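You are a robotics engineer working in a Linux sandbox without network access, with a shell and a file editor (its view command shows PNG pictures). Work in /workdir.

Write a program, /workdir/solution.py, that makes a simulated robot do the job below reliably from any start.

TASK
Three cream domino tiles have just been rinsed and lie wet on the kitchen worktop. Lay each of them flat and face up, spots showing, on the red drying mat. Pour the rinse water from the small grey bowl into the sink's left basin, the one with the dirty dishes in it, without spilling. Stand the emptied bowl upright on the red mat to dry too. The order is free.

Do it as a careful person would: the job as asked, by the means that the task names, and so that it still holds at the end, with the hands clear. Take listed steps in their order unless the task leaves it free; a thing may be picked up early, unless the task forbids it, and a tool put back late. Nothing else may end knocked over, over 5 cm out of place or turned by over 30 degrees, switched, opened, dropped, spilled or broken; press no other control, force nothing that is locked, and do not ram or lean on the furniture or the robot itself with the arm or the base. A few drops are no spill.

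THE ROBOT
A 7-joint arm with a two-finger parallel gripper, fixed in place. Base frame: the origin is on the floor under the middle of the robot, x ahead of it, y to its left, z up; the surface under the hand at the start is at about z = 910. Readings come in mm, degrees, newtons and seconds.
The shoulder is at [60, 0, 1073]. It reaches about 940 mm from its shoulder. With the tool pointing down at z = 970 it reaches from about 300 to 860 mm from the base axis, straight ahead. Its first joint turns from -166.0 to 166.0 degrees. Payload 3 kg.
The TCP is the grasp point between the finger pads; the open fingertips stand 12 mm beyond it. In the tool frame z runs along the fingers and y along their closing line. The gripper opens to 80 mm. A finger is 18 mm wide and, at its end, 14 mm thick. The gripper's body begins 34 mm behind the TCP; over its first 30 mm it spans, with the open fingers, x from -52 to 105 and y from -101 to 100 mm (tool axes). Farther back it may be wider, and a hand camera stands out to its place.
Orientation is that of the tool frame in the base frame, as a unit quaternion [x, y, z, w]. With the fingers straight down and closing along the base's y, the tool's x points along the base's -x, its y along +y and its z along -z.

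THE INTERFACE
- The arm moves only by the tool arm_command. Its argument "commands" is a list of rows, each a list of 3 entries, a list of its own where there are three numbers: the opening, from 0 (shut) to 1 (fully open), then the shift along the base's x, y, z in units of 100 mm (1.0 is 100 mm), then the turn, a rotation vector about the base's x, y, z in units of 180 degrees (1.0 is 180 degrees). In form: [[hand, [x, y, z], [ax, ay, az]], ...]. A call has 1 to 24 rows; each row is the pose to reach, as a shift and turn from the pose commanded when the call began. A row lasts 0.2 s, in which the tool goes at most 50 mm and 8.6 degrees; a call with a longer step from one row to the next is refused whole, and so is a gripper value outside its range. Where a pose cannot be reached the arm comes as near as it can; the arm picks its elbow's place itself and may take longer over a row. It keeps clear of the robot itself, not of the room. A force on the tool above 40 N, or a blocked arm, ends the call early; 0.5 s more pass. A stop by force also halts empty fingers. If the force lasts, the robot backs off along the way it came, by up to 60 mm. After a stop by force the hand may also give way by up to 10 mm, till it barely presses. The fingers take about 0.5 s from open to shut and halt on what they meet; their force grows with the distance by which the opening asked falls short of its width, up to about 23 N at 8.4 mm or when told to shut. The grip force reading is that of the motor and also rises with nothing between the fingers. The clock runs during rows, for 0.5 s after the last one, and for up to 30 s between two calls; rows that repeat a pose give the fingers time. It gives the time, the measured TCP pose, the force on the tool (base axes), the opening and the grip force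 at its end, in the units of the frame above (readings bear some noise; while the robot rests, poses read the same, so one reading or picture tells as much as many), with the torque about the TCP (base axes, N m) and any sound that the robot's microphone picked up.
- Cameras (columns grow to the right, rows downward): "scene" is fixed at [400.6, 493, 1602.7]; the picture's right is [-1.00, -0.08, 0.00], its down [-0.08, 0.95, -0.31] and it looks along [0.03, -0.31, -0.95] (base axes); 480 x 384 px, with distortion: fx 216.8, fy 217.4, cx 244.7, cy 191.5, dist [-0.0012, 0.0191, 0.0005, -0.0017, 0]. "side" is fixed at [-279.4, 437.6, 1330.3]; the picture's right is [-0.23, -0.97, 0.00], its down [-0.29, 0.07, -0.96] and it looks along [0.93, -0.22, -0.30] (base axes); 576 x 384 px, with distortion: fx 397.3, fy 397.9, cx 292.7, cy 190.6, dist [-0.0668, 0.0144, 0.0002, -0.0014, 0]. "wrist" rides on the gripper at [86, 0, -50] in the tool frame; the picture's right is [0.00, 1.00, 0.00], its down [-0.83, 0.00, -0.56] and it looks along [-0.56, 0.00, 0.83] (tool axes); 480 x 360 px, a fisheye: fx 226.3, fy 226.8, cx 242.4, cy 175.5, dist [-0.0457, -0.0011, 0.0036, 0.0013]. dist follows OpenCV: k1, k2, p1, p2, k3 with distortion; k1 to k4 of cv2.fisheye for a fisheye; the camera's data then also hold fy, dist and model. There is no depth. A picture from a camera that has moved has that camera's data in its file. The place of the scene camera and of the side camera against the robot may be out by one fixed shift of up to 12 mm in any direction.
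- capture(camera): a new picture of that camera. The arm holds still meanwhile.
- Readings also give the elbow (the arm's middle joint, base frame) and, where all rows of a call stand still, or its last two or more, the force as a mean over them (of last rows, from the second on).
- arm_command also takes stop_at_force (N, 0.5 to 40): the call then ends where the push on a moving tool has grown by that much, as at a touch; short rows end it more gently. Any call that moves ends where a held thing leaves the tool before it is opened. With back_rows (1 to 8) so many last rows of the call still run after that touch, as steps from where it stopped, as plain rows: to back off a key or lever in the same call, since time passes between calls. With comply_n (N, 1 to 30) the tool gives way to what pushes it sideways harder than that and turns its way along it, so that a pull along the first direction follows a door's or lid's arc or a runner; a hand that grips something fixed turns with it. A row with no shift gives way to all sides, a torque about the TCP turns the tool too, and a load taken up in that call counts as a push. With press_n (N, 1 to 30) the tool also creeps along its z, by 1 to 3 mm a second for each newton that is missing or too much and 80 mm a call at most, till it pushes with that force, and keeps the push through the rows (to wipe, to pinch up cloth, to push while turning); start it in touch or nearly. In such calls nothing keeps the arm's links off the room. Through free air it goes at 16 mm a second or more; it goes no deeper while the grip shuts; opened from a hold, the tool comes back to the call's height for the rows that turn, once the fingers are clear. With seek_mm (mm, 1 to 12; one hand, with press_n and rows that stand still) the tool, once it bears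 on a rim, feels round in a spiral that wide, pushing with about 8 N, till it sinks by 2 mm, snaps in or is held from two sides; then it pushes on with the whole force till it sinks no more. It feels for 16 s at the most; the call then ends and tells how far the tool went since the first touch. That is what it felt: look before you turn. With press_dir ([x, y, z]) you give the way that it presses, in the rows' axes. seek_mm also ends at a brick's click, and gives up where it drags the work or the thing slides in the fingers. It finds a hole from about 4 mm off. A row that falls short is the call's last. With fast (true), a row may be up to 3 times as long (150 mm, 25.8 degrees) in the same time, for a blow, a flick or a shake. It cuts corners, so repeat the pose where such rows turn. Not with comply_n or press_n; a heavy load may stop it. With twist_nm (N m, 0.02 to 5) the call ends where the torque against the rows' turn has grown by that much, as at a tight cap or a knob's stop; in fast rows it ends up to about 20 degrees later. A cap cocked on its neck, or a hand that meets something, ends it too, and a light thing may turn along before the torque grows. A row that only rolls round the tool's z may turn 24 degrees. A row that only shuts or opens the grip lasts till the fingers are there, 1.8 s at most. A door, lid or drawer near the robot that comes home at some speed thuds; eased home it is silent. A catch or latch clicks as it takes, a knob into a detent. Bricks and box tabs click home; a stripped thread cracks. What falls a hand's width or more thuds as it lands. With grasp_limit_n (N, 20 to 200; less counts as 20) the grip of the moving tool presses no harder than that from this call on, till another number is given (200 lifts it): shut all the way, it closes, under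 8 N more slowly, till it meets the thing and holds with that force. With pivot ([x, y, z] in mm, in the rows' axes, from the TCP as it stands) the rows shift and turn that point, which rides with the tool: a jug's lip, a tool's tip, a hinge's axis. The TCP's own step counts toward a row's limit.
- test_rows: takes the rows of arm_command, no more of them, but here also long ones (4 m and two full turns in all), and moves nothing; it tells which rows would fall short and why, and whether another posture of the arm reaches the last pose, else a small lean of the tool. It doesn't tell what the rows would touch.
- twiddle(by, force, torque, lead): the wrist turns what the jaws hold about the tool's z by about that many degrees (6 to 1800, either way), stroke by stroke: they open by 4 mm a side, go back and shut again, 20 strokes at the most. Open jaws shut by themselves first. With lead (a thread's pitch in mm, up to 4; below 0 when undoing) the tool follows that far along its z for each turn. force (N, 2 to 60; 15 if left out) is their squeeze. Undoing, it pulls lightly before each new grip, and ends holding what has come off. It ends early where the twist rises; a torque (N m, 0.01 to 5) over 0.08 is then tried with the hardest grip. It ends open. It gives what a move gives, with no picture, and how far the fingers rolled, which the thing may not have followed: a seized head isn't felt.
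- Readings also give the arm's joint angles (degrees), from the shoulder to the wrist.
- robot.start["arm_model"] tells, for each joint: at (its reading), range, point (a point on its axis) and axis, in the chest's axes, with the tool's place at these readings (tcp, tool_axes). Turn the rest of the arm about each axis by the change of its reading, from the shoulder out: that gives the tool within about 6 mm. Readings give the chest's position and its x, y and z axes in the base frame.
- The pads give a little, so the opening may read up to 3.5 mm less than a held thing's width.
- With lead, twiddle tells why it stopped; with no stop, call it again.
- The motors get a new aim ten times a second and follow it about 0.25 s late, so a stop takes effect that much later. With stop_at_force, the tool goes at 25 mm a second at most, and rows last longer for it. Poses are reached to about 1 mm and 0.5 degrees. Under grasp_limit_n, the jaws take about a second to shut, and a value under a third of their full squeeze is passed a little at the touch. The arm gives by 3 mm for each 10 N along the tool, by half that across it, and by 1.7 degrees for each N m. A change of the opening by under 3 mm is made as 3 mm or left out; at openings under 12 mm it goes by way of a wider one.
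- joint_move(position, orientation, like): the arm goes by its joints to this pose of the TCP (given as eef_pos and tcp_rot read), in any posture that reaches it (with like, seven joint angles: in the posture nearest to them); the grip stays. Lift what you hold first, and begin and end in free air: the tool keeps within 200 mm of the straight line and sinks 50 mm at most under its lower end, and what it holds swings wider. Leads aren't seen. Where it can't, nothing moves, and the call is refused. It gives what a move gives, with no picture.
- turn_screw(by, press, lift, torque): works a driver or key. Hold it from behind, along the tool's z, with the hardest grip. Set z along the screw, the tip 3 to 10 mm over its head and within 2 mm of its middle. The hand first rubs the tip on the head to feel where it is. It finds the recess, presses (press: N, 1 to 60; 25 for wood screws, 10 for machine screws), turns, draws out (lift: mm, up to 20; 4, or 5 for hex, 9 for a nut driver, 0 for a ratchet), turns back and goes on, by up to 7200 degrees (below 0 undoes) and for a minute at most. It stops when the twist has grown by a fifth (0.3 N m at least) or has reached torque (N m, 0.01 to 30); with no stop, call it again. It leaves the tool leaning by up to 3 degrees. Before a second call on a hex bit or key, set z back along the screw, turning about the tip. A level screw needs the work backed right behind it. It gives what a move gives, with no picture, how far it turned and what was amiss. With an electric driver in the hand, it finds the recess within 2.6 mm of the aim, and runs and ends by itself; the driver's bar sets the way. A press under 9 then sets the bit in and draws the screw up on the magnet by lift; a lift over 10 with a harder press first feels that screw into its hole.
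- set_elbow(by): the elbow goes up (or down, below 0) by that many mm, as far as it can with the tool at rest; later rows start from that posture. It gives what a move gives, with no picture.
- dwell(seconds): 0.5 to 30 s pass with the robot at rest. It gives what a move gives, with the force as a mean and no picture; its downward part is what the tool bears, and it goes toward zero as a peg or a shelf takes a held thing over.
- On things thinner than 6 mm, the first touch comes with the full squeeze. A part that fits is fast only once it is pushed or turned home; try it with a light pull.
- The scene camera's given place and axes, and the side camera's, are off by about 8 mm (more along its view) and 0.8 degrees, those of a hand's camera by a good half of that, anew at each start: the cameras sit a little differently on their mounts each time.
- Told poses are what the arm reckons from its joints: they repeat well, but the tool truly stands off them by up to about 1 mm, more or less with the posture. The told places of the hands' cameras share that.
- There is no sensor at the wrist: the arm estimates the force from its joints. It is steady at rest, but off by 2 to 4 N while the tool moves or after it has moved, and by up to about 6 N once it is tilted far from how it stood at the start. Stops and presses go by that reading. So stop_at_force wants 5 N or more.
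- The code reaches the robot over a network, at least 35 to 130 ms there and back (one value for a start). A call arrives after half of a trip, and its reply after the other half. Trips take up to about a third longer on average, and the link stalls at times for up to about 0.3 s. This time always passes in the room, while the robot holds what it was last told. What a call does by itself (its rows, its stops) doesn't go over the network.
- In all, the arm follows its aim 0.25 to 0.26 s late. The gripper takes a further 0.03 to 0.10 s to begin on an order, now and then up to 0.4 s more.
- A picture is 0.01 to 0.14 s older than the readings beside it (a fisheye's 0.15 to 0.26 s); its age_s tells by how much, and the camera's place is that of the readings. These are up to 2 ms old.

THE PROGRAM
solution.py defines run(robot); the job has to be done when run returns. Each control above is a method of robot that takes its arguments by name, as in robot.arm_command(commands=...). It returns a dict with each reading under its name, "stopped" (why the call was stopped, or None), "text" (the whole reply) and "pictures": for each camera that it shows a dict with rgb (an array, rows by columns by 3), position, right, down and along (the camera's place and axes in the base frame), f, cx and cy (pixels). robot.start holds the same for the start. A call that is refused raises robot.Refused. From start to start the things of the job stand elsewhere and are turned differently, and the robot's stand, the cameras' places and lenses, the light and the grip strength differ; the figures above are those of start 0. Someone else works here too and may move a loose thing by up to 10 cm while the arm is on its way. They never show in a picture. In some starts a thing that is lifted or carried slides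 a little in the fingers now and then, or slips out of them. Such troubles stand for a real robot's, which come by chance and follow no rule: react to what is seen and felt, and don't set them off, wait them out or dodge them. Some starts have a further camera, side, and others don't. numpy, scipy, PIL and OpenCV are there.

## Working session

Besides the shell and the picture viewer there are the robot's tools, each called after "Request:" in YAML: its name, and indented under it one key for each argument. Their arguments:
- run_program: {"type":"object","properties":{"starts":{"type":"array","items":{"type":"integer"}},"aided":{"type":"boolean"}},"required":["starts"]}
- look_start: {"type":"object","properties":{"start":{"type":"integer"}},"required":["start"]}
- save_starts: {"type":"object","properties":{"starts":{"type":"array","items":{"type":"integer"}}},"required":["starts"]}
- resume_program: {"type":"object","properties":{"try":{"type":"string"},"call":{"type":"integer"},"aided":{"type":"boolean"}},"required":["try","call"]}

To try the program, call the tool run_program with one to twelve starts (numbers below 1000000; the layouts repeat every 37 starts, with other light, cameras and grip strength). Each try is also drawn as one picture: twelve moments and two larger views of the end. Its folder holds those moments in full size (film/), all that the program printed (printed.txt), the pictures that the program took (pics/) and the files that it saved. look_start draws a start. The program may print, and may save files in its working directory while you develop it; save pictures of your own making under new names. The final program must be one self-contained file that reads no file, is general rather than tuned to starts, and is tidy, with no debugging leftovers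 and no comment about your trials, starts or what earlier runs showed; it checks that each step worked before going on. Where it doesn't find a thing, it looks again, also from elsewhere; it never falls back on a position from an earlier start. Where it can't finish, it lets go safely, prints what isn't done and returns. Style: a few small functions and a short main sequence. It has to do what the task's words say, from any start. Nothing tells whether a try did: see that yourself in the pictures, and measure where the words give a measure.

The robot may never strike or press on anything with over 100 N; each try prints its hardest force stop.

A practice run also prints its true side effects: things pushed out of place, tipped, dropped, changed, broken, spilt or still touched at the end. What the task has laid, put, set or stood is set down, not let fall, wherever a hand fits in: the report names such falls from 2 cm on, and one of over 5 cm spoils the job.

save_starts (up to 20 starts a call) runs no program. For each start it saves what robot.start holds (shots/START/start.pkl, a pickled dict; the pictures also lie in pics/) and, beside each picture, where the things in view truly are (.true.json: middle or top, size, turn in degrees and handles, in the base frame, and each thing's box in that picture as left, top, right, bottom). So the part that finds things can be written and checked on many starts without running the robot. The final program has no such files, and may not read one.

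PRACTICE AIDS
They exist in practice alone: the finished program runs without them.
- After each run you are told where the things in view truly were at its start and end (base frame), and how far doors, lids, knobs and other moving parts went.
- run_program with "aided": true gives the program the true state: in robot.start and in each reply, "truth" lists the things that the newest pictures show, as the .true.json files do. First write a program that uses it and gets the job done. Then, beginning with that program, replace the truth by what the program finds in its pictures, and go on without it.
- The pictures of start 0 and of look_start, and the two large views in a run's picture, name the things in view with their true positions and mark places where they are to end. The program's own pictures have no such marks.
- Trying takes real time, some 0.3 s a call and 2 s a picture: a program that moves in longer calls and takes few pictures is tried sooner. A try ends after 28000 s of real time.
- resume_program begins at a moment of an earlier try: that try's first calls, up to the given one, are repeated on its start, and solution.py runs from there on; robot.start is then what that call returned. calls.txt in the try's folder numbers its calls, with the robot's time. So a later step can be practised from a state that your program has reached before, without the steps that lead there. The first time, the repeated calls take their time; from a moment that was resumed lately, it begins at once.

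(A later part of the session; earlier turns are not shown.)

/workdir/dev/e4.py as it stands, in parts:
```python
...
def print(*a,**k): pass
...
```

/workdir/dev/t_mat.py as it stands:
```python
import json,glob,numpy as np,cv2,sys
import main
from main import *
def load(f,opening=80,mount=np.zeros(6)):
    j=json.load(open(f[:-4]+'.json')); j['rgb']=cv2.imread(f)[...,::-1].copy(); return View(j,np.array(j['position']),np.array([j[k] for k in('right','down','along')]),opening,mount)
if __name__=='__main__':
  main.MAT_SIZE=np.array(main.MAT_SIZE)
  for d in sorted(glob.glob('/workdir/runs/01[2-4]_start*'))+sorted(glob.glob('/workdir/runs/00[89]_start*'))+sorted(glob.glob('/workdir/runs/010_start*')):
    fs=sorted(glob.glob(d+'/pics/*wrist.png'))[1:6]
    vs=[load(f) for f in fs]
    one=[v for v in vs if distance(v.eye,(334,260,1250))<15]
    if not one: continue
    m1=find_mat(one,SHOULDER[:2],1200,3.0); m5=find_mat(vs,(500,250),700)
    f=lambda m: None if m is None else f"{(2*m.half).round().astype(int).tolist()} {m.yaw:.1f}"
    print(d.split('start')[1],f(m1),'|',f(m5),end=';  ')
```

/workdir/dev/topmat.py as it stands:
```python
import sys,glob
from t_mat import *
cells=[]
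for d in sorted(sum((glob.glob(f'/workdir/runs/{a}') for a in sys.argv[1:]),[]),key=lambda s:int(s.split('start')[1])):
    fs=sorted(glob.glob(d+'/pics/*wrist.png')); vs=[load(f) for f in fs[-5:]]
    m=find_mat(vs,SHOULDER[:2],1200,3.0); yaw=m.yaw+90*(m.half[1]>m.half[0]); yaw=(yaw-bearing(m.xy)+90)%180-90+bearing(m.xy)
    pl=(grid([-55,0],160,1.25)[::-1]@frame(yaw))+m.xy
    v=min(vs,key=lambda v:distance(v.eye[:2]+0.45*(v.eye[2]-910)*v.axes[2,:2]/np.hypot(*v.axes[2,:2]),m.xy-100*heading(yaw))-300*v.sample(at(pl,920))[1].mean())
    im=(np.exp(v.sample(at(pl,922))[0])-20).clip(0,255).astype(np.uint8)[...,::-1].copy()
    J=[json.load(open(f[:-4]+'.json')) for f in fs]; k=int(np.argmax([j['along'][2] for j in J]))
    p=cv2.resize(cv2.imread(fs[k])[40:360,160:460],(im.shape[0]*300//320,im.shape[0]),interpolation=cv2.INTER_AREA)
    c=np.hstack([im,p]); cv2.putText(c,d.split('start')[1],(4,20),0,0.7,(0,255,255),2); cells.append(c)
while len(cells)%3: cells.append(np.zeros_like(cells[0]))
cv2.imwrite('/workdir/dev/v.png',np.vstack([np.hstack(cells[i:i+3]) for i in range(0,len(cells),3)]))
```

View /workdir/dev/v.png

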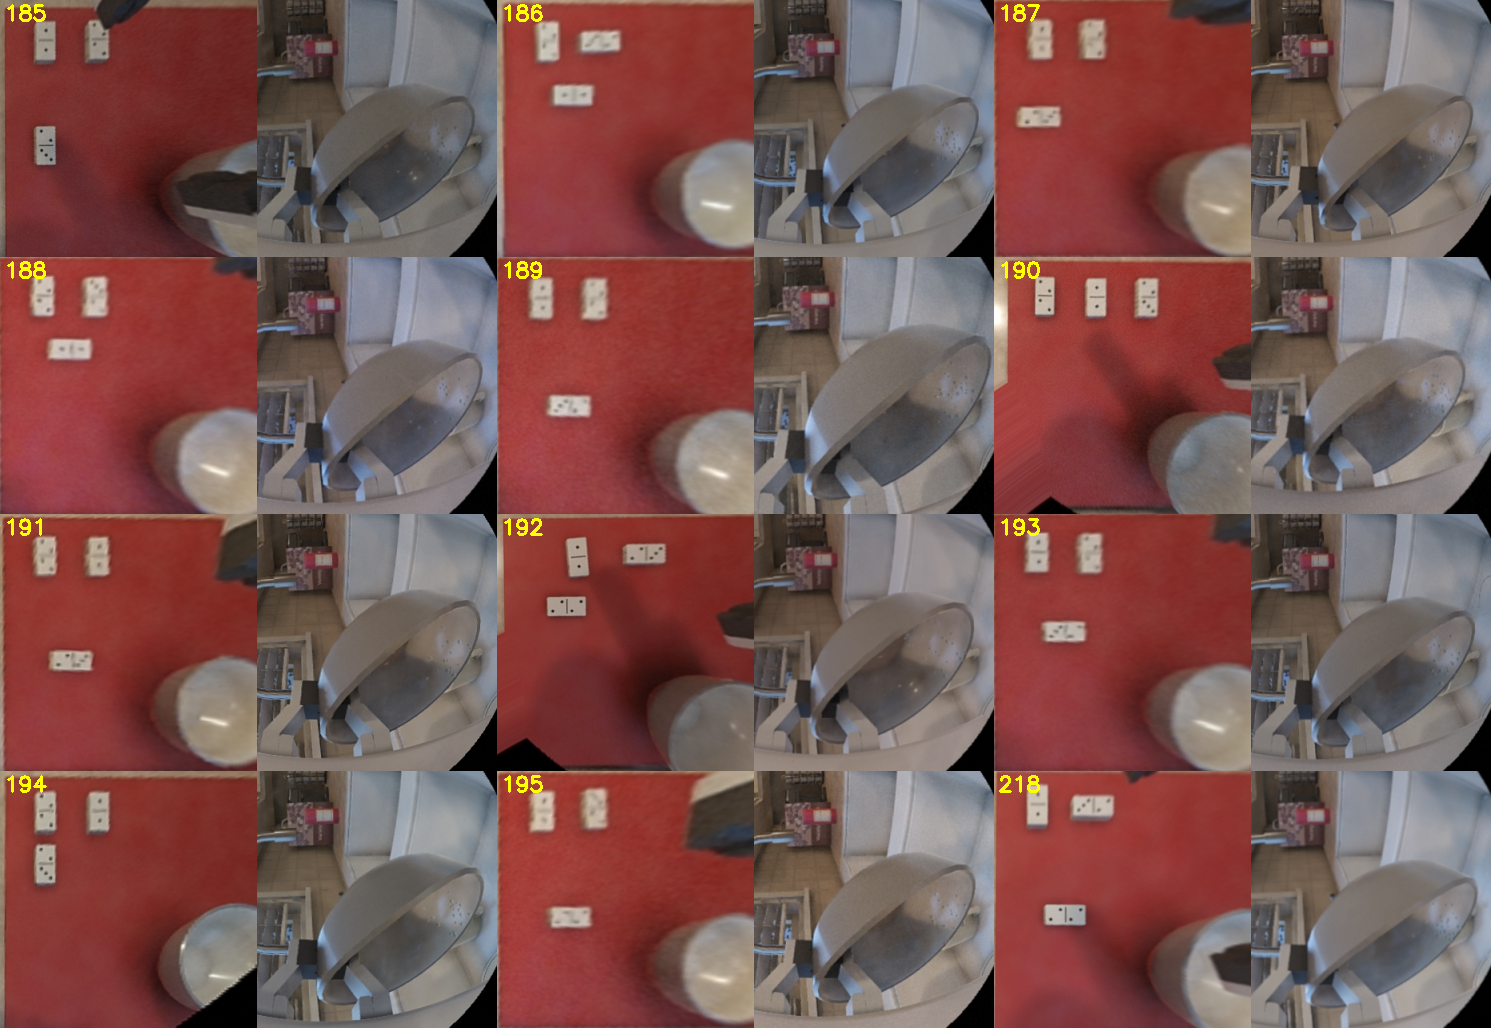

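Request:
run_program:
  starts: [196,197,198,199,200,201,202,203,204,205,206,207]

```text
start 196: the program ran to its end; ended at 209 s after 119 calls; force stops 0; side effects: none; picture: runs/021_start196/film.png
truly, at the start (base frame, mm): domino middle [363.0, 418.0, 914.0], turned 34.0 degrees; drying mat middle [670.0, 300.0, 912.0], turned -180.0 degrees; domino middle [389.0, 505.0, 914.0], turned -180.0 degrees; domino middle [457.0, 613.0, 914.0], turned 73.0 degrees; small bowl middle [333.0, 221.0, 937.0], turned -75.0 degrees; left sink bowl middle [565.0, -80.0, 810.0], turned -90.0 degrees
truly, at the end (base frame, mm): domino middle [577.0, 411.0, 918.0], turned 0.0 degrees; drying mat middle [670.0, 300.0, 912.0], turned 180.0 degrees; domino middle [511.0, 411.0, 918.0], turned -180.0 degrees; domino middle [643.0, 411.0, 918.0], turned 0.0 degrees; small bowl middle [681.0, 214.0, 941.0], turned -75.0 degrees; left sink bowl middle [565.0, -80.0, 810.0], turned -90.0 degrees
truly, parts that move: faucet spout turns from -50 (shut) to 50 (open) degrees: 41 at the start, 41 to 41 on the way, 41 at the end; disposal switch turns from -25 (shut) to 25 (open) degrees: -25 at the start, -25 to -25 on the way, -25 at the end; faucet lever turns from 0 (shut) to 30 (open) degrees: -0 at the start, -0 to -0 on the way, -0 at the end; container cupboard drawer slides from 0 (shut) to 420 (open) mm: 0 at the start, 0 to 0 on the way, 0 at the end
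Done.

start 197: the program ran to its end; ended at 214 s after 121 calls; force stops 0; side effects: none; picture: runs/021_start197/film.png
truly, at the start (base frame, mm): domino middle [472.0, 391.0, 914.0], turned -158.0 degrees; drying mat middle [720.0, 300.0, 912.0], turned -180.0 degrees; domino middle [439.0, 505.0, 914.0], turned -180.0 degrees; domino middle [275.0, 600.0, 914.0], turned -143.0 degrees; small bowl middle [379.0, 207.0, 937.0], turned 109.0 degrees; left sink bowl middle [615.0, -80.0, 810.0], turned -90.0 degrees; juice jug middle [100.0, 803.0, 970.0], turned -20.0 degrees
truly, at the end (base frame, mm): domino middle [626.0, 413.0, 918.0], turned -180.0 degrees; drying mat middle [720.0, 300.0, 912.0], turned 180.0 degrees; domino middle [560.0, 413.0, 918.0], turned -180.0 degrees; domino middle [594.0, 313.0, 918.0], turned 90.0 degrees; small bowl middle [730.0, 219.0, 941.0], turned 106.0 degrees; left sink bowl middle [615.0, -80.0, 810.0], turned -90.0 degrees; disposal switch middle [347.0, 340.0, 767.0], turned to -25.0 degrees (shut -25.0, open 25.0)
truly, parts that move: disposal switch turns from -25 (shut) to 25 (open) degrees: -25 at the start, -25 to -25 on the way, -25 at the end; container cupboard drawer slides from 0 (shut) to 420 (open) mm: 0 at the start, 0 to 0 on the way, 0 at the end; faucet spout turns from -50 (shut) to 50 (open) degrees: 41 at the start, 41 to 41 on the way, 41 at the end; faucet lever turns from 0 (shut) to 30 (open) degrees: -0 at the start, -0 to -0 on the way, -0 at the end
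Done.

start 198: the program ran to its end; ended at 345 s after 194 calls; force stops 0; side effects: none; picture: runs/021_start198/film.png
truly, at the start (base frame, mm): domino middle [445.0, 418.0, 914.0], turned 147.0 degrees; drying mat middle [720.0, 350.0, 912.0], turned 180.0 degrees; domino middle [439.0, 555.0, 914.0], turned 180.0 degrees; domino middle [351.0, 688.0, 914.0], turned 1.0 degrees; small bowl middle [429.0, 250.0, 937.0], turned -4.0 degrees; left sink bowl middle [615.0, -30.0, 810.0], turned -90.0 degrees; faucet spout middle [739.0, -318.0, 1191.0], turned to 41.0 degrees (shut -50.0, open 50.0)
truly, at the end (base frame, mm): domino middle [628.0, 461.0, 918.0], turned -180.0 degrees; drying mat middle [720.0, 350.0, 912.0], turned 180.0 degrees; domino middle [562.0, 462.0, 918.0], turned -180.0 degrees; domino middle [598.0, 328.0, 918.0], turned -90.0 degrees; small bowl middle [728.0, 266.0, 941.0], turned -5.0 degrees; left sink bowl middle [615.0, -30.0, 810.0], turned -90.0 degrees
truly, parts that move: faucet spout turns from -50 (shut) to 50 (open) degrees: 41 at the start, 41 to 41 on the way, 41 at the end; disposal switch turns from -25 (shut) to 25 (open) degrees: -25 at the start, -25 to -25 on the way, -25 at the end; faucet lever turns from 0 (shut) to 30 (open) degrees: -0 at the start, -0 to -0 on the way, -0 at the end; container cupboard drawer slides from 0 (shut) to 420 (open) mm: 0 at the start, 0 to 0 on the way, 0 at the end
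Looking again: a move was stopped in row 5: the held thing left the tool; the commanded pose is now the measured one
Looking again: a move was stopped in row 8: the held thing left the tool; the commanded pose is now the measured one
Looking again: a move was stopped in row 10: the held thing left the tool; the commanded pose is now the measured one
Done.

start 199: the program ran to its end; ended at 208 s after 120 calls; force stops 0; side effects: none; picture: runs/021_start199/film.png
truly, at the start (base frame, mm): domino middle [364.0, 389.0, 914.0], turned 46.0 degrees; drying mat middle [670.0, 250.0, 912.0], turned -180.0 degrees; domino middle [389.0, 455.0, 914.0], turned -180.0 degrees; domino middle [291.0, 677.0, 914.0], turned 10.0 degrees; small bowl middle [348.0, 197.0, 937.0], turned -123.0 degrees; left sink bowl middle [565.0, -130.0, 810.0], turned -90.0 degrees
truly, at the end (base frame, mm): domino middle [577.0, 363.0, 918.0], turned 0.0 degrees; drying mat middle [670.0, 250.0, 912.0], turned 180.0 degrees; domino middle [511.0, 363.0, 918.0], turned -180.0 degrees; domino middle [677.0, 362.0, 918.0], turned 0.0 degrees; small bowl middle [682.0, 168.0, 941.0], turned -132.0 degrees; left sink bowl middle [565.0, -130.0, 810.0], turned -90.0 degrees
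truly, parts that move: disposal switch turns from -25 (shut) to 25 (open) degrees: -25 at the start, -25 to -25 on the way, -25 at the end; faucet spout turns from -50 (shut) to 50 (open) degrees: 41 at the start, 41 to 41 on the way, 41 at the end; faucet lever turns from 0 (shut) to 30 (open) degrees: -0 at the start, -0 to -0 on the way, -0 at the end; container cupboard drawer slides from 0 (shut) to 420 (open) mm: 0 at the start, 0 to 0 on the way, 0 at the end
Done.

start 200: the program ran to its end; ended at 285 s after 167 calls; force stops 0; side effects: none; picture: runs/021_start200/film.png
truly, at the start (base frame, mm): domino middle [422.0, 322.0, 914.0], turned -38.0 degrees; drying mat middle [720.0, 300.0, 912.0], turned -180.0 degrees; domino middle [439.0, 505.0, 914.0], turned -180.0 degrees; domino middle [405.0, 556.0, 914.0], turned 91.0 degrees; small bowl middle [432.0, 221.0, 937.0], turned -1.0 degrees; left sink bowl middle [615.0, -80.0, 810.0], turned -90.0 degrees
truly, at the end (base frame, mm): domino middle [627.0, 412.0, 918.0], turned 0.0 degrees; drying mat middle [720.0, 300.0, 912.0], turned 180.0 degrees; domino middle [562.0, 412.0, 918.0], turned 179.0 degrees; domino middle [597.0, 279.0, 918.0], turned 90.0 degrees; small bowl middle [732.0, 218.0, 941.0], turned 8.0 degrees; left sink bowl middle [615.0, -80.0, 810.0], turned -90.0 degrees
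truly, parts that move: container cupboard drawer slides from 0 (shut) to 420 (open) mm: 0 at the start, 0 to 0 on the way, 0 at the end; disposal switch turns from -25 (shut) to 25 (open) degrees: -25 at the start, -25 to -25 on the way, -25 at the end; faucet spout turns from -50 (shut) to 50 (open) degrees: 41 at the start, 41 to 41 on the way, 41 at the end; faucet lever turns from 0 (shut) to 30 (open) degrees: -0 at the start, -0 to -0 on the way, -0 at the end
Looking again: a move was stopped in row 9: the held thing left the tool; the commanded pose is now the measured one
Looking again: a move was stopped in row 9: the held thing left the tool; the commanded pose is now the measured one
Done.

start 201: the program ran to its end; ended at 221 s after 124 calls; force stops 0; side effects: none; picture: runs/021_start201/film.png
truly, at the start (base frame, mm): domino middle [468.0, 436.0, 914.0], turned -156.0 degrees; drying mat middle [720.0, 300.0, 912.0], turned -180.0 degrees; domino middle [439.0, 505.0, 914.0], turned -180.0 degrees; domino middle [363.0, 727.0, 914.0], turned -17.0 degrees; small bowl middle [416.0, 290.0, 937.0], turned -91.0 degrees; left sink bowl middle [615.0, -80.0, 810.0], turned -90.0 degrees; faucet spout middle [740.0, -367.0, 1191.0], turned to 41.0 degrees (shut -50.0, open 50.0)
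truly, at the end (base frame, mm): domino middle [628.0, 413.0, 918.0], turned 179.0 degrees; drying mat middle [720.0, 300.0, 912.0], turned 180.0 degrees; domino middle [562.0, 415.0, 918.0], turned 179.0 degrees; domino middle [727.0, 413.0, 918.0], turned -1.0 degrees; small bowl middle [727.0, 217.0, 941.0], turned -92.0 degrees; left sink bowl middle [615.0, -80.0, 810.0], turned -90.0 degrees; disposal switch middle [347.0, 340.0, 767.0], turned to -25.0 degrees (shut -25.0, open 25.0)
truly, parts that move: faucet spout turns from -50 (shut) to 50 (open) degrees: 41 at the start, 41 to 41 on the way, 41 at the end; disposal switch turns from -25 (shut) to 25 (open) degrees: -25 at the start, -25 to -25 on the way, -25 at the end; container cupboard drawer slides from 0 (shut) to 420 (open) mm: 0 at the start, 0 to 0 on the way, 0 at the end; faucet lever turns from 0 (shut) to 30 (open) degrees: -0 at the start, -0 to -0 on the way, -0 at the end; speaker louder key slides from 0 (shut) to 2 (open) mm: -0 at the start, -0 to -0 on the way, -0 at the end
Done.

start 202: the program ran to its end; ended at 207 s after 117 calls; force stops 0; side effects: none; picture: runs/021_start202/film.png
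truly, at the start (base frame, mm): domino middle [469.0, 436.0, 914.0], turned -67.0 degrees; drying mat middle [720.0, 300.0, 912.0], turned 180.0 degrees; domino middle [439.0, 505.0, 914.0], turned 180.0 degrees; domino middle [373.0, 531.0, 914.0], turned -158.0 degrees; small bowl middle [387.0, 226.0, 937.0], turned 14.0 degrees; left sink bowl middle [615.0, -80.0, 810.0], turned -90.0 degrees
truly, at the end (base frame, mm): domino middle [626.0, 413.0, 918.0], turned 0.0 degrees; drying mat middle [720.0, 300.0, 912.0], turned 180.0 degrees; domino middle [560.0, 413.0, 918.0], turned 179.0 degrees; domino middle [593.0, 312.0, 918.0], turned 90.0 degrees; small bowl middle [726.0, 214.0, 940.0], turned 15.0 degrees; left sink bowl middle [615.0, -80.0, 810.0], turned -90.0 degrees; disposal switch middle [347.0, 340.0, 767.0], turned to -25.0 degrees (shut -25.0, open 25.0)
truly, parts that move: disposal switch turns from -25 (shut) to 25 (open) degrees: -25 at the start, -25 to -25 on the way, -25 at the end; container cupboard drawer slides from 0 (shut) to 420 (open) mm: 0 at the start, 0 to 0 on the way, 0 at the end; faucet spout turns from -50 (shut) to 50 (open) degrees: 41 at the start, 41 to 41 on the way, 41 at the end; faucet lever turns from 0 (shut) to 30 (open) degrees: -0 at the start, -0 to -0 on the way, -0 at the end
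Done.

start 203: the program ran to its end; ended at 219 s after 120 calls; force stops 0; side effects: none; picture: runs/021_start203/film.png
truly, at the start (base frame, mm): domino middle [345.0, 491.0, 914.0], turned -40.0 degrees; drying mat middle [720.0, 350.0, 912.0], turned -180.0 degrees; domino middle [439.0, 555.0, 914.0], turned -180.0 degrees; domino middle [380.0, 639.0, 914.0], turned 52.0 degrees; small bowl middle [394.0, 300.0, 937.0], turned 106.0 degrees; left sink bowl middle [615.0, -30.0, 810.0], turned -90.0 degrees; juice jug middle [100.0, 853.0, 970.0], turned -20.0 degrees
truly, at the end (base frame, mm): domino middle [562.0, 462.0, 918.0], turned 0.0 degrees; drying mat middle [720.0, 350.0, 912.0], turned 180.0 degrees; domino middle [628.0, 462.0, 918.0], turned 180.0 degrees; domino middle [595.0, 330.0, 918.0], turned -90.0 degrees; small bowl middle [728.0, 265.0, 941.0], turned 105.0 degrees; left sink bowl middle [615.0, -30.0, 810.0], turned -90.0 degrees
truly, parts that move: faucet spout turns from -50 (shut) to 50 (open) degrees: 41 at the start, 41 to 41 on the way, 41 at the end; disposal switch turns from -25 (shut) to 25 (open) degrees: -25 at the start, -25 to -25 on the way, -25 at the end; faucet lever turns from 0 (shut) to 30 (open) degrees: -0 at the start, -0 to -0 on the way, -0 at the end; container cupboard drawer slides from 0 (shut) to 420 (open) mm: 0 at the start, 0 to 0 on the way, 0 at the end
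Done.

start 204: the program ran to its end; ended at 201 s after 120 calls; force stops 0; side effects: none; picture: runs/021_start204/film.png
truly, at the start (base frame, mm): domino middle [447.0, 324.0, 914.0], turned -81.0 degrees; drying mat middle [720.0, 300.0, 912.0], turned 180.0 degrees; domino middle [439.0, 505.0, 914.0], turned 180.0 degrees; domino middle [663.0, 556.0, 914.0], turned -10.0 degrees; small bowl middle [393.0, 207.0, 937.0], turned -152.0 degrees; left sink bowl middle [615.0, -80.0, 810.0], turned -90.0 degrees
truly, at the end (base frame, mm): domino middle [561.0, 412.0, 918.0], turned 0.0 degrees; drying mat middle [720.0, 300.0, 912.0], turned 180.0 degrees; domino middle [549.0, 344.0, 918.0], turned 115.0 degrees; domino middle [626.0, 410.0, 918.0], turned 0.0 degrees; small bowl middle [728.0, 219.0, 941.0], turned -157.0 degrees; left sink bowl middle [615.0, -80.0, 810.0], turned -90.0 degrees
truly, parts that move: container cupboard drawer slides from 0 (shut) to 420 (open) mm: 0 at the start, 0 to 0 on the way, 0 at the end; disposal switch turns from -25 (shut) to 25 (open) degrees: -25 at the start, -25 to -25 on the way, -25 at the end; faucet spout turns from -50 (shut) to 50 (open) degrees: 41 at the start, 41 to 41 on the way, 41 at the end; faucet lever turns from 0 (shut) to 30 (open) degrees: -0 at the start, -0 to -0 on the way, -0 at the end
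Looking again: a move was stopped in row 14: the held thing left the tool; the commanded pose is now the measured one
Done.

start 205: the program ran to its end; ended at 207 s after 122 calls; force stops 0; side effects: none; picture: runs/021_start205/film.png
truly, at the start (base frame, mm): domino middle [468.0, 439.0, 914.0], turned 26.0 degrees; drying mat middle [720.0, 300.0, 912.0], turned 180.0 degrees; domino middle [439.0, 505.0, 914.0], turned 180.0 degrees; domino middle [359.0, 764.0, 914.0], turned -163.0 degrees; small bowl middle [410.0, 186.0, 937.0], turned -156.0 degrees; left sink bowl middle [615.0, -80.0, 810.0], turned -90.0 degrees
truly, at the end (base frame, mm): domino middle [625.0, 413.0, 918.0], turned 0.0 degrees; drying mat middle [720.0, 300.0, 912.0], turned 180.0 degrees; domino middle [559.0, 413.0, 918.0], turned 180.0 degrees; domino middle [691.0, 411.0, 918.0], turned 180.0 degrees; small bowl middle [728.0, 220.0, 941.0], turned -163.0 degrees; left sink bowl middle [615.0, -80.0, 810.0], turned -90.0 degrees
truly, parts that move: container cupboard drawer slides from 0 (shut) to 420 (open) mm: 0 at the start, 0 to 0 on the way, 0 at the end; disposal switch turns from -25 (shut) to 25 (open) degrees: -25 at the start, -25 to -25 on the way, -25 at the end; faucet spout turns from -50 (shut) to 50 (open) degrees: 41 at the start, 41 to 41 on the way, 41 at the end; faucet lever turns from 0 (shut) to 30 (open) degrees: -0 at the start, -0 to -0 on the way, -0 at the end; speaker louder key slides from 0 (shut) to 2 (open) mm: -0 at the start, -0 to -0 on the way, -0 at the end; speaker quieter key slides from 0 (shut) to 2 (open) mm: -0 at the start, -0 to -0 on the way, -0 at the end; speaker play key slides from 0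 (shut) to 2 (open) mm: -0 at the start, -0 to -0 on the way, -0 at the end
Done.

start 206: the program ran to its end; ended at 200 s after 118 calls; force stops 0; side effects: none; picture: runs/021_start206/film.png
truly, at the start (base frame, mm): domino middle [533.0, 433.0, 914.0], turned 117.0 degrees; drying mat middle [770.0, 300.0, 912.0], turned -180.0 degrees; domino middle [489.0, 505.0, 914.0], turned -180.0 degrees; domino middle [440.0, 720.0, 914.0], turned -151.0 degrees; small bowl middle [444.0, 262.0, 937.0], turned 163.0 degrees; left sink bowl middle [665.0, -80.0, 810.0], turned -90.0 degrees
truly, at the end (base frame, mm): domino middle [676.0, 412.0, 918.0], turned 180.0 degrees; drying mat middle [770.0, 300.0, 912.0], turned 180.0 degrees; domino middle [610.0, 412.0, 918.0], turned -179.0 degrees; domino middle [743.0, 413.0, 918.0], turned -180.0 degrees; small bowl middle [778.0, 219.0, 941.0], turned 165.0 degrees; left sink bowl middle [665.0, -80.0, 810.0], turned -90.0 degrees; disposal switch middle [397.0, 340.0, 767.0], turned to -25.0 degrees (shut -25.0, open 25.0)
truly, parts that move: disposal switch turns from -25 (shut) to 25 (open) degrees: -25 at the start, -25 to -25 on the way, -25 at the end; container cupboard drawer slides from 0 (shut) to 420 (open) mm: 0 at the start, 0 to 0 on the way, 0 at the end; faucet spout turns from -50 (shut) to 50 (open) degrees: 41 at the start, 41 to 41 on the way, 41 at the end; faucet lever turns from 0 (shut) to 30 (open) degrees: -0 at the start, -0 to -0 on the way, -0 at the end; speaker louder key slides from 0 (shut) to 2 (open) mm: -0 at the start, -0 to -0 on the way, -0 at the end; speaker quieter key slides from 0 (shut) to 2 (open) mm: -0 at the start, -0 to -0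 on the way, -0 at the end
Done.

start 207: the program ran to its end; ended at 200 s after 114 calls; force stops 0; side effects: none; picture: runs/021_start207/film.png
truly, at the start (base frame, mm): domino middle [360.0, 427.0, 914.0], turned 43.0 degrees; drying mat middle [720.0, 300.0, 912.0], turned 180.0 degrees; domino middle [439.0, 505.0, 914.0], turned 180.0 degrees; domino middle [362.0, 513.0, 914.0], turned 177.0 degrees; small bowl middle [406.0, 210.0, 937.0], turned 165.0 degrees; left sink bowl middle [615.0, -80.0, 810.0], turned -90.0 degrees
truly, at the end (base frame, mm): domino middle [562.0, 414.0, 918.0], turned 0.0 degrees; drying mat middle [720.0, 300.0, 912.0], turned 180.0 degrees; domino middle [627.0, 413.0, 918.0], turned 180.0 degrees; domino middle [594.0, 313.0, 918.0], turned 90.0 degrees; small bowl middle [729.0, 215.0, 941.0], turned 165.0 degrees; left sink bowl middle [615.0, -80.0, 810.0], turned -90.0 degrees
truly, parts that move: disposal switch turns from -25 (shut) to 25 (open) degrees: -25 at the start, -25 to -25 on the way, -25 at the end; faucet spout turns from -50 (shut) to 50 (open) degrees: 41 at the start, 41 to 41 on the way, 41 at the end; faucet lever turns from 0 (shut) to 30 (open) degrees: -0 at the start, -0 to -0 on the way, -0 at the end; container cupboard drawer slides from 0 (shut) to 420 (open) mm: 0 at the start, 0 to 0 on the way, 0 at the end
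Done.
```

Request:
run_program:
  starts: [208,209,210,211,212,213,214,215,216,217,219,220]

```text
start 208: the program ran to its end; ended at 210 s after 117 calls; force stops 0; side effects: none; picture: runs/022_start208/film.png
truly, at the start (base frame, mm): domino middle [353.0, 337.0, 914.0], turned -131.0 degrees; drying mat middle [720.0, 250.0, 912.0], turned -180.0 degrees; domino middle [439.0, 455.0, 914.0], turned -180.0 degrees; domino middle [390.0, 612.0, 914.0], turned 175.0 degrees; small bowl middle [394.0, 145.0, 937.0], turned -43.0 degrees; left sink bowl middle [615.0, -130.0, 810.0], turned -90.0 degrees
truly, at the end (base frame, mm): domino middle [560.0, 364.0, 918.0], turned -180.0 degrees; drying mat middle [720.0, 250.0, 912.0], turned 180.0 degrees; domino middle [625.0, 363.0, 918.0], turned 180.0 degrees; domino middle [724.0, 363.0, 918.0], turned -179.0 degrees; small bowl middle [726.0, 165.0, 941.0], turned -45.0 degrees; left sink bowl middle [615.0, -130.0, 810.0], turned -90.0 degrees; disposal switch middle [347.0, 290.0, 767.0], turned to -25.0 degrees (shut -25.0, open 25.0)
truly, parts that move: disposal switch turns from -25 (shut) to 25 (open) degrees: -25 at the start, -25 to -25 on the way, -25 at the end; container cupboard drawer slides from 0 (shut) to 420 (open) mm: 0 at the start, 0 to 0 on the way, 0 at the end; faucet spout turns from -50 (shut) to 50 (open) degrees: 41 at the start, 41 to 41 on the way, 41 at the end; faucet lever turns from 0 (shut) to 30 (open) degrees: -0 at the start, -0 to -0 on the way, -0 at the end; speaker louder key slides from 0 (shut) to 2 (open) mm: -0 at the start, -0 to -0 on the way, -0 at the end
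Done.

start 209: the program ran to its end; ended at 210 s after 117 calls; force stops 0; side effects: none; picture: runs/022_start209/film.png
truly, at the start (base frame, mm): domino middle [430.0, 484.0, 914.0], turned 120.0 degrees; drying mat middle [720.0, 350.0, 912.0], turned 180.0 degrees; domino middle [439.0, 555.0, 914.0], turned 180.0 degrees; domino middle [232.0, 706.0, 914.0], turned 143.0 degrees; small bowl middle [438.0, 250.0, 937.0], turned -95.0 degrees; left sink bowl middle [615.0, -30.0, 810.0], turned -90.0 degrees; faucet spout middle [739.0, -318.0, 1191.0], turned to 41.0 degrees (shut -50.0, open 50.0)
truly, at the end (base frame, mm): domino middle [628.0, 462.0, 918.0], turned -180.0 degrees; drying mat middle [720.0, 350.0, 912.0], turned 180.0 degrees; domino middle [561.0, 461.0, 918.0], turned -180.0 degrees; domino middle [595.0, 362.0, 918.0], turned 90.0 degrees; small bowl middle [729.0, 266.0, 941.0], turned -95.0 degrees; left sink bowl middle [615.0, -30.0, 810.0], turned -90.0 degrees
truly, parts that move: faucet spout turns from -50 (shut) to 50 (open) degrees: 41 at the start, 41 to 41 on the way, 41 at the end; disposal switch turns from -25 (shut) to 25 (open) degrees: -25 at the start, -25 to -25 on the way, -25 at the end; faucet lever turns from 0 (shut) to 30 (open) degrees: -0 at the start, -0 to -0 on the way, -0 at the end; container cupboard drawer slides from 0 (shut) to 420 (open) mm: 0 at the start, 0 to 0 on the way, 0 at the end
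Done.

start 210: the program ran to its end; ended at 261 s after 145 calls; force stops 0; side effects: none; picture: runs/022_start210/film.png
truly, at the start (base frame, mm): domino middle [521.0, 252.0, 914.0], turned -93.0 degrees; drying mat middle [770.0, 250.0, 912.0], turned 180.0 degrees; domino middle [489.0, 455.0, 914.0], turned 180.0 degrees; domino middle [311.0, 655.0, 914.0], turned -2.0 degrees; small bowl middle [475.0, 135.0, 937.0], turned -22.0 degrees; left sink bowl middle [665.0, -130.0, 810.0], turned -90.0 degrees; faucet spout middle [789.0, -418.0, 1191.0], turned to 41.0 degrees (shut -50.0, open 50.0)
truly, at the end (base frame, mm): domino middle [675.0, 362.0, 918.0], turned -90.0 degrees; drying mat middle [770.0, 250.0, 912.0], turned 180.0 degrees; domino middle [609.0, 362.0, 918.0], turned -180.0 degrees; domino middle [604.0, 197.0, 918.0], turned 179.0 degrees; small bowl middle [772.0, 163.0, 941.0], turned -16.0 degrees; left sink bowl middle [665.0, -130.0, 810.0], turned -90.0 degrees; disposal switch middle [397.0, 290.0, 767.0], turned to -25.0 degrees (shut -25.0, open 25.0)
truly, parts that move: faucet spout turns from -50 (shut) to 50 (open) degrees: 41 at the start, 41 to 41 on the way, 41 at the end; disposal switch turns from -25 (shut) to 25 (open) degrees: -25 at the start, -25 to -25 on the way, -25 at the end; container cupboard drawer slides from 0 (shut) to 420 (open) mm: 0 at the start, 0 to 0 on the way, 0 at the end; faucet lever turns from 0 (shut) to 30 (open) degrees: -0 at the start, -0 to -0 on the way, -0 at the end; speaker louder key slides from 0 (shut) to 2 (open) mm: -0 at the start, -0 to -0 on the way, -0 at the end
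Looking again: a move was stopped in row 6: the held thing left the tool; the commanded pose is now the measured one
Done.

start 211: the program ran to its end; ended at 206 s after 116 calls; force stops 0; side effects: none; picture: runs/022_start211/film.png
truly, at the start (base frame, mm): domino middle [452.0, 372.0, 914.0], turned -56.0 degrees; drying mat middle [720.0, 250.0, 912.0], turned 180.0 degrees; domino middle [439.0, 455.0, 914.0], turned 180.0 degrees; domino middle [334.0, 736.0, 914.0], turned -179.0 degrees; small bowl middle [418.0, 172.0, 937.0], turned -98.0 degrees; left sink bowl middle [615.0, -130.0, 810.0], turned -90.0 degrees; faucet spout middle [739.0, -418.0, 1191.0], turned to 41.0 degrees (shut -50.0, open 50.0)
truly, at the end (base frame, mm): domino middle [626.0, 361.0, 918.0], turned 1.0 degrees; drying mat middle [720.0, 250.0, 912.0], turned 180.0 degrees; domino middle [560.0, 362.0, 918.0], turned 180.0 degrees; domino middle [692.0, 361.0, 918.0], turned 180.0 degrees; small bowl middle [729.0, 167.0, 941.0], turned -100.0 degrees; left sink bowl middle [615.0, -130.0, 810.0], turned -90.0 degrees
truly, parts that move: faucet spout turns from -50 (shut) to 50 (open) degrees: 41 at the start, 41 to 41 on the way, 41 at the end; container cupboard drawer slides from 0 (shut) to 420 (open) mm: 0 at the start, 0 to 0 on the way, 0 at the end; disposal switch turns from -25 (shut) to 25 (open) degrees: -25 at the start, -25 to -25 on the way, -25 at the end; faucet lever turns from 0 (shut) to 30 (open) degrees: -0 at the start, -0 to -0 on the way, -0 at the end; speaker louder key slides from 0 (shut) to 2 (open) mm: -0 at the start, -0 to -0 on the way, -0 at the end
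Done.

start 212: the program ran to its end; ended at 214 s after 118 calls; force stops 0; side effects: none; picture: runs/022_start212/film.png
truly, at the start (base frame, mm): domino middle [463.0, 343.0, 914.0], turned -124.0 degrees; drying mat middle [770.0, 300.0, 912.0], turned -180.0 degrees; domino middle [489.0, 505.0, 914.0], turned -180.0 degrees; domino middle [416.0, 697.0, 914.0], turned -166.0 degrees; small bowl middle [490.0, 236.0, 937.0], turned 171.0 degrees; left sink bowl middle [665.0, -80.0, 810.0], turned -90.0 degrees; juice jug middle [150.0, 803.0, 970.0], turned -20.0 degrees
truly, at the end (base frame, mm): domino middle [675.0, 414.0, 918.0], turned -180.0 degrees; drying mat middle [770.0, 300.0, 912.0], turned 180.0 degrees; domino middle [610.0, 412.0, 918.0], turned -179.0 degrees; domino middle [611.0, 313.0, 918.0], turned 90.0 degrees; small bowl middle [778.0, 218.0, 941.0], turned 166.0 degrees; left sink bowl middle [665.0, -80.0, 810.0], turned -90.0 degrees
truly, parts that move: disposal switch turns from -25 (shut) to 25 (open) degrees: -25 at the start, -25 to -25 on the way, -25 at the end; container cupboard drawer slides from 0 (shut) to 420 (open) mm: 0 at the start, 0 to 0 on the way, 0 at the end; faucet spout turns from -50 (shut) to 50 (open) degrees: 41 at the start, 41 to 41 on the way, 41 at the end; faucet lever turns from 0 (shut) to 30 (open) degrees: -0 at the start, -0 to -0 on the way, -0 at the end
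Done.

start 213: the program ran to its end; ended at 221 s after 123 calls; force stops 0; side effects: none; picture: runs/022_start213/film.png
truly, at the start (base frame, mm): domino middle [433.0, 431.0, 914.0], turned -134.0 degrees; drying mat middle [670.0, 300.0, 912.0], turned -180.0 degrees; domino middle [389.0, 505.0, 914.0], turned -180.0 degrees; domino middle [356.0, 805.0, 914.0], turned -68.0 degrees; small bowl middle [343.0, 270.0, 937.0], turned -8.0 degrees; left sink bowl middle [565.0, -80.0, 810.0], turned -90.0 degrees
truly, at the end (base frame, mm): domino middle [576.0, 413.0, 918.0], turned 180.0 degrees; drying mat middle [670.0, 300.0, 912.0], turned 180.0 degrees; domino middle [510.0, 414.0, 918.0], turned 180.0 degrees; domino middle [641.0, 413.0, 918.0], turned -90.0 degrees; small bowl middle [678.0, 216.0, 941.0], turned -14.0 degrees; left sink bowl middle [565.0, -80.0, 810.0], turned -90.0 degrees
truly, parts that move: faucet spout turns from -50 (shut) to 50 (open) degrees: 41 at the start, 41 to 41 on the way, 41 at the end; disposal switch turns from -25 (shut) to 25 (open) degrees: -25 at the start, -25 to -25 on the way, -25 at the end; faucet lever turns from 0 (shut) to 30 (open) degrees: -0 at the start, -0 to -0 on the way, -0 at the end; speaker louder key slides from 0 (shut) to 2 (open) mm: -0 at the start, -0 to -0 on the way, -0 at the end; container cupboard drawer slides from 0 (shut) to 420 (open) mm: 0 at the start, 0 to 0 on the way, 0 at the end; speaker quieter key slides from 0 (shut) to 2 (open) mm: -0 at the start, -0 to -0 on the way, -0 at the end; speaker play key slides from 0 (shut) to 2 (open) mm: -0 at the start, -0 to -0 on the way, -0 at the end; speaker power key slides from 0 (shut)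 to 2 (open) mm: -0 at the start, -0 to -0 on the way, -0 at the end
Done.

start 214: the program ran to its end; ended at 291 s after 168 calls; force stops 0; side effects: none; picture: runs/022_start214/film.png
truly, at the start (base frame, mm): domino middle [346.0, 392.0, 914.0], turned -18.0 degrees; drying mat middle [720.0, 250.0, 912.0], turned -180.0 degrees; domino middle [439.0, 455.0, 914.0], turned -180.0 degrees; domino middle [525.0, 482.0, 914.0], turned -87.0 degrees; small bowl middle [388.0, 224.0, 937.0], turned 145.0 degrees; left sink bowl middle [615.0, -130.0, 810.0], turned -90.0 degrees
truly, at the end (base frame, mm): domino middle [595.0, 296.0, 918.0], turned -90.0 degrees; drying mat middle [720.0, 250.0, 912.0], turned 180.0 degrees; domino middle [560.0, 362.0, 918.0], turned -180.0 degrees; domino middle [626.0, 362.0, 918.0], turned -90.0 degrees; small bowl middle [730.0, 167.0, 941.0], turned 141.0 degrees; left sink bowl middle [615.0, -130.0, 810.0], turned -90.0 degrees; disposal switch middle [347.0, 290.0, 767.0], turned to -25.0 degrees (shut -25.0, open 25.0)
truly, parts that move: disposal switch turns from -25 (shut) to 25 (open) degrees: -25 at the start, -25 to -25 on the way, -25 at the end; container cupboard drawer slides from 0 (shut) to 420 (open) mm: 0 at the start, 0 to 0 on the way, 0 at the end; faucet spout turns from -50 (shut) to 50 (open) degrees: 41 at the start, 41 to 41 on the way, 41 at the end; faucet lever turns from 0 (shut) to 30 (open) degrees: -0 at the start, -0 to -0 on the way, -0 at the end; speaker louder key slides from 0 (shut) to 2 (open) mm: -0 at the start, -0 to -0 on the way, -0 at the end; speaker quieter key slides from 0 (shut) to 2 (open) mm: -0 at the start, -0 to -0 on the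 way, -0 at the end
Looking again: a move was stopped in row 4: the held thing left the tool; the commanded pose is now the measured one
Looking again: a move was stopped in row 8: the held thing left the tool; the commanded pose is now the measured one
Done.

start 215: the program ran to its end; ended at 256 s after 146 calls; force stops 0; side effects: none; picture: runs/022_start215/film.png
truly, at the start (base frame, mm): domino middle [479.0, 338.0, 914.0], turned 90.0 degrees; drying mat middle [720.0, 250.0, 912.0], turned 180.0 degrees; domino middle [439.0, 455.0, 914.0], turned 180.0 degrees; domino middle [489.0, 511.0, 914.0], turned 2.0 degrees; small bowl middle [372.0, 176.0, 937.0], turned -1.0 degrees; left sink bowl middle [615.0, -130.0, 810.0], turned -90.0 degrees
truly, at the end (base frame, mm): domino middle [628.0, 362.0, 918.0], turned 90.0 degrees; drying mat middle [720.0, 250.0, 912.0], turned 180.0 degrees; domino middle [562.0, 365.0, 918.0], turned -180.0 degrees; domino middle [728.0, 364.0, 918.0], turned 0.0 degrees; small bowl middle [734.0, 166.0, 941.0], turned -8.0 degrees; left sink bowl middle [615.0, -130.0, 810.0], turned -90.0 degrees
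truly, parts that move: container cupboard drawer slides from 0 (shut) to 420 (open) mm: 0 at the start, 0 to 0 on the way, 0 at the end; disposal switch turns from -25 (shut) to 25 (open) degrees: -25 at the start, -25 to -25 on the way, -25 at the end; faucet spout turns from -50 (shut) to 50 (open) degrees: 41 at the start, 41 to 41 on the way, 41 at the end; faucet lever turns from 0 (shut) to 30 (open) degrees: -0 at the start, -0 to -0 on the way, -0 at the end; speaker louder key slides from 0 (shut) to 2 (open) mm: -0 at the start, -0 to -0 on the way, -0 at the end; speaker quieter key slides from 0 (shut) to 2 (open) mm: -0 at the start, -0 to -0 on the way, -0 at the end
Looking again: a move was stopped in row 4: the held thing left the tool; the commanded pose is now the measured one
Done.

start 216: the program ran to its end; ended at 213 s after 122 calls; force stops 0; side effects: none; picture: runs/022_start216/film.png
truly, at the start (base frame, mm): domino middle [488.0, 435.0, 914.0], turned -32.0 degrees; drying mat middle [770.0, 300.0, 912.0], turned -180.0 degrees; domino middle [489.0, 505.0, 914.0], turned -180.0 degrees; domino middle [563.0, 536.0, 914.0], turned -133.0 degrees; small bowl middle [468.0, 278.0, 937.0], turned -166.0 degrees; left sink bowl middle [665.0, -80.0, 810.0], turned -90.0 degrees; juice jug middle [150.0, 803.0, 970.0], turned -20.0 degrees
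truly, at the end (base frame, mm): domino middle [673.0, 415.0, 918.0], turned 0.0 degrees; drying mat middle [770.0, 300.0, 912.0], turned 180.0 degrees; domino middle [641.0, 281.0, 918.0], turned 90.0 degrees; domino middle [608.0, 413.0, 918.0], turned 179.0 degrees; small bowl middle [780.0, 216.0, 941.0], turned -165.0 degrees; left sink bowl middle [665.0, -80.0, 810.0], turned -90.0 degrees; disposal switch middle [397.0, 340.0, 767.0], turned to -25.0 degrees (shut -25.0, open 25.0)
truly, parts that move: disposal switch turns from -25 (shut) to 25 (open) degrees: -25 at the start, -25 to -25 on the way, -25 at the end; container cupboard drawer slides from 0 (shut) to 420 (open) mm: 0 at the start, 0 to 0 on the way, 0 at the end; faucet spout turns from -50 (shut) to 50 (open) degrees: 41 at the start, 41 to 41 on the way, 41 at the end; faucet lever turns from 0 (shut) to 30 (open) degrees: -0 at the start, -0 to -0 on the way, -0 at the end
Done.

start 217: the program ran to its end; ended at 206 s after 118 calls; force stops 0; side effects: none; picture: runs/022_start217/film.png
truly, at the start (base frame, mm): domino middle [411.0, 416.0, 914.0], turned 37.0 degrees; drying mat middle [720.0, 300.0, 912.0], turned -180.0 degrees; domino middle [439.0, 505.0, 914.0], turned -180.0 degrees; domino middle [585.0, 562.0, 914.0], turned 39.0 degrees; small bowl middle [435.0, 276.0, 937.0], turned 78.0 degrees; left sink bowl middle [615.0, -80.0, 810.0], turned -90.0 degrees
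truly, at the end (base frame, mm): domino middle [560.0, 411.0, 918.0], turned 0.0 degrees; drying mat middle [720.0, 300.0, 912.0], turned 180.0 degrees; domino middle [593.0, 280.0, 918.0], turned 90.0 degrees; domino middle [627.0, 413.0, 918.0], turned 0.0 degrees; small bowl middle [731.0, 219.0, 941.0], turned 75.0 degrees; left sink bowl middle [615.0, -80.0, 810.0], turned -90.0 degrees
truly, parts that move: disposal switch turns from -25 (shut) to 25 (open) degrees: -25 at the start, -25 to -25 on the way, -25 at the end; faucet spout turns from -50 (shut) to 50 (open) degrees: 41 at the start, 41 to 41 on the way, 41 at the end; faucet lever turns from 0 (shut) to 30 (open) degrees: -0 at the start, -0 to -0 on the way, -0 at the end; speaker louder key slides from 0 (shut) to 2 (open) mm: -0 at the start, -0 to -0 on the way, -0 at the end; speaker quieter key slides from 0 (shut) to 2 (open) mm: -0 at the start, -0 to -0 on the way, -0 at the end; speaker play key slides from 0 (shut) to 2 (open) mm: -0 at the start, -0 to -0 on the way, -0 at the end; speaker power key slides from 0 (shut) to 2 (open) mm: -0 at the start, -0 to -0 on the way, -0 at the end; container cupboard drawer slides from 0 (shut) to 420 (open) mm: 0 at the start, 0 to 0 on the way, 0 at the end
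Done.

start 219: the program ran to its end; ended at 213 s after 118 calls; force stops 0; side effects: none; picture: runs/022_start219/film.png
truly, at the start (base frame, mm): domino middle [427.0, 353.0, 914.0], turned -19.0 degrees; drying mat middle [720.0, 300.0, 912.0], turned -180.0 degrees; domino middle [439.0, 505.0, 914.0], turned -180.0 degrees; domino middle [484.0, 668.0, 914.0], turned -109.0 degrees; small bowl middle [400.0, 219.0, 937.0], turned 178.0 degrees; left sink bowl middle [615.0, -80.0, 810.0], turned -90.0 degrees
truly, at the end (base frame, mm): domino middle [626.0, 412.0, 918.0], turned 0.0 degrees; drying mat middle [720.0, 300.0, 912.0], turned 180.0 degrees; domino middle [559.0, 412.0, 918.0], turned -180.0 degrees; domino middle [692.0, 411.0, 918.0], turned 180.0 degrees; small bowl middle [729.0, 219.0, 941.0], turned 178.0 degrees; left sink bowl middle [615.0, -80.0, 810.0], turned -90.0 degrees
truly, parts that move: disposal switch turns from -25 (shut) to 25 (open) degrees: -25 at the start, -25 to -25 on the way, -25 at the end; faucet spout turns from -50 (shut) to 50 (open) degrees: 41 at the start, 41 to 41 on the way, 41 at the end; faucet lever turns from 0 (shut) to 30 (open) degrees: -0 at the start, -0 to -0 on the way, -0 at the end; container cupboard drawer slides from 0 (shut) to 420 (open) mm: 0 at the start, 0 to 0 on the way, 0 at the end; speaker louder key slides from 0 (shut) to 2 (open) mm: -0 at the start, -0 to -0 on the way, -0 at the end; speaker quieter key slides from 0 (shut) to 2 (open) mm: -0 at the start, -0 to -0 on the way, -0 at the end; speaker play key slides from 0 (shut) to 2 (open) mm: -0 at the start, -0 to -0 on the way, -0 at the end; speaker power key slides from 0 (shut)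 to 2 (open) mm: -0 at the start, -0 to -0 on the way, -0 at the end
Done.

start 220: the program ran to its end; ended at 258 s after 143 calls; force stops 0; side effects: none; picture: runs/022_start220/film.png
truly, at the start (base frame, mm): domino middle [420.0, 358.0, 914.0], turned 53.0 degrees; drying mat middle [720.0, 300.0, 912.0], turned 180.0 degrees; domino middle [439.0, 505.0, 914.0], turned 180.0 degrees; domino middle [515.0, 541.0, 914.0], turned 35.0 degrees; small bowl middle [400.0, 241.0, 937.0], turned -11.0 degrees; left sink bowl middle [615.0, -80.0, 810.0], turned -90.0 degrees
truly, at the end (base frame, mm): domino middle [628.0, 413.0, 918.0], turned 0.0 degrees; drying mat middle [720.0, 300.0, 912.0], turned 180.0 degrees; domino middle [596.0, 279.0, 918.0], turned 90.0 degrees; domino middle [563.0, 409.0, 918.0], turned -1.0 degrees; small bowl middle [730.0, 217.0, 941.0], turned -15.0 degrees; left sink bowl middle [615.0, -80.0, 810.0], turned -90.0 degrees
truly, parts that move: container cupboard drawer slides from 0 (shut) to 420 (open) mm: 0 at the start, 0 to 0 on the way, 0 at the end; disposal switch turns from -25 (shut) to 25 (open) degrees: -25 at the start, -25 to -25 on the way, -25 at the end; faucet spout turns from -50 (shut) to 50 (open) degrees: 41 at the start, 41 to 41 on the way, 41 at the end; faucet lever turns from 0 (shut) to 30 (open) degrees: -0 at the start, -0 to -0 on the way, -0 at the end; speaker louder key slides from 0 (shut) to 2 (open) mm: -0 at the start, -0 to -0 on the way, -0 at the end; speaker quieter key slides from 0 (shut) to 2 (open) mm: -0 at the start, -0 to -0 on the way, -0 at the end
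Looking again: a move was stopped in row 7: the held thing left the tool; the commanded pose is now the measured one
Done.
```

```bash
cd /workdir/dev; python3 topmat.py '021_start*'; cp v.png v1.png; python3 topmat.py '022_start*'; python3 - <<'E'
import glob,json,numpy as np
for n in (186,192,218,198,200,204,210,214,215,220):
    d=glob.glob(f'/workdir/runs/02[0-2]_start{n}')[0]
    J=[json.load(open(f)) for f in sorted(glob.glob(d+'/pics/*wrist.json'))][1:]
    k=int(np.argmax([j['along'][2] for j in J]))
    print(n,''.join('P' if i==k else 'S' if j['position'][2]>1150 else 't' if j['position'][2]<1000 and i>k+1 else '.' for i,j in enumerate(J)))
E
cmp /workdir/solution.py main_final2.py && echo same; grep -n "open(\|print(\|truth" /workdir/solution.py; wc -l /workdir/solution.py
```

```text
186 SSSSSS........P......t..t..tSSSSS.t.SSSSS
192 SSSSSS.........P......tSSSSS.t..t.SSSSS.
218 SSSSSS.........P......t..tSSSSS.tSSSSS.t..t.SSSSS.
198 SSSSSS........P......t..t..tSSSSS.tSSSSS.tSSSSS.t.SSSSS
200 SSSSSS........P......tSSSSS.t..t..tSSSSS.t.SSSSS
204 SSSSSS........P.......t..t.t..tSSSSS
210 SSSSSS........P.....t..t..tSSSSS..t.SSSSS
214 SSSSSS.........P......tSSSSS.t..t..tSSSSS.t.SSSSS
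215 SSSSSS.........P......t..tSSSSS.t..t.SSSSS.
220 SSSSSS.........P......t..tSSSSS....t.SSSSS
same
837:            print("Looking again:", trouble)
838:    print("Not done: " + "; ".join(kitchen.undone()) if kitchen.undone() else "Done.")
838 /workdir/solution.py
```

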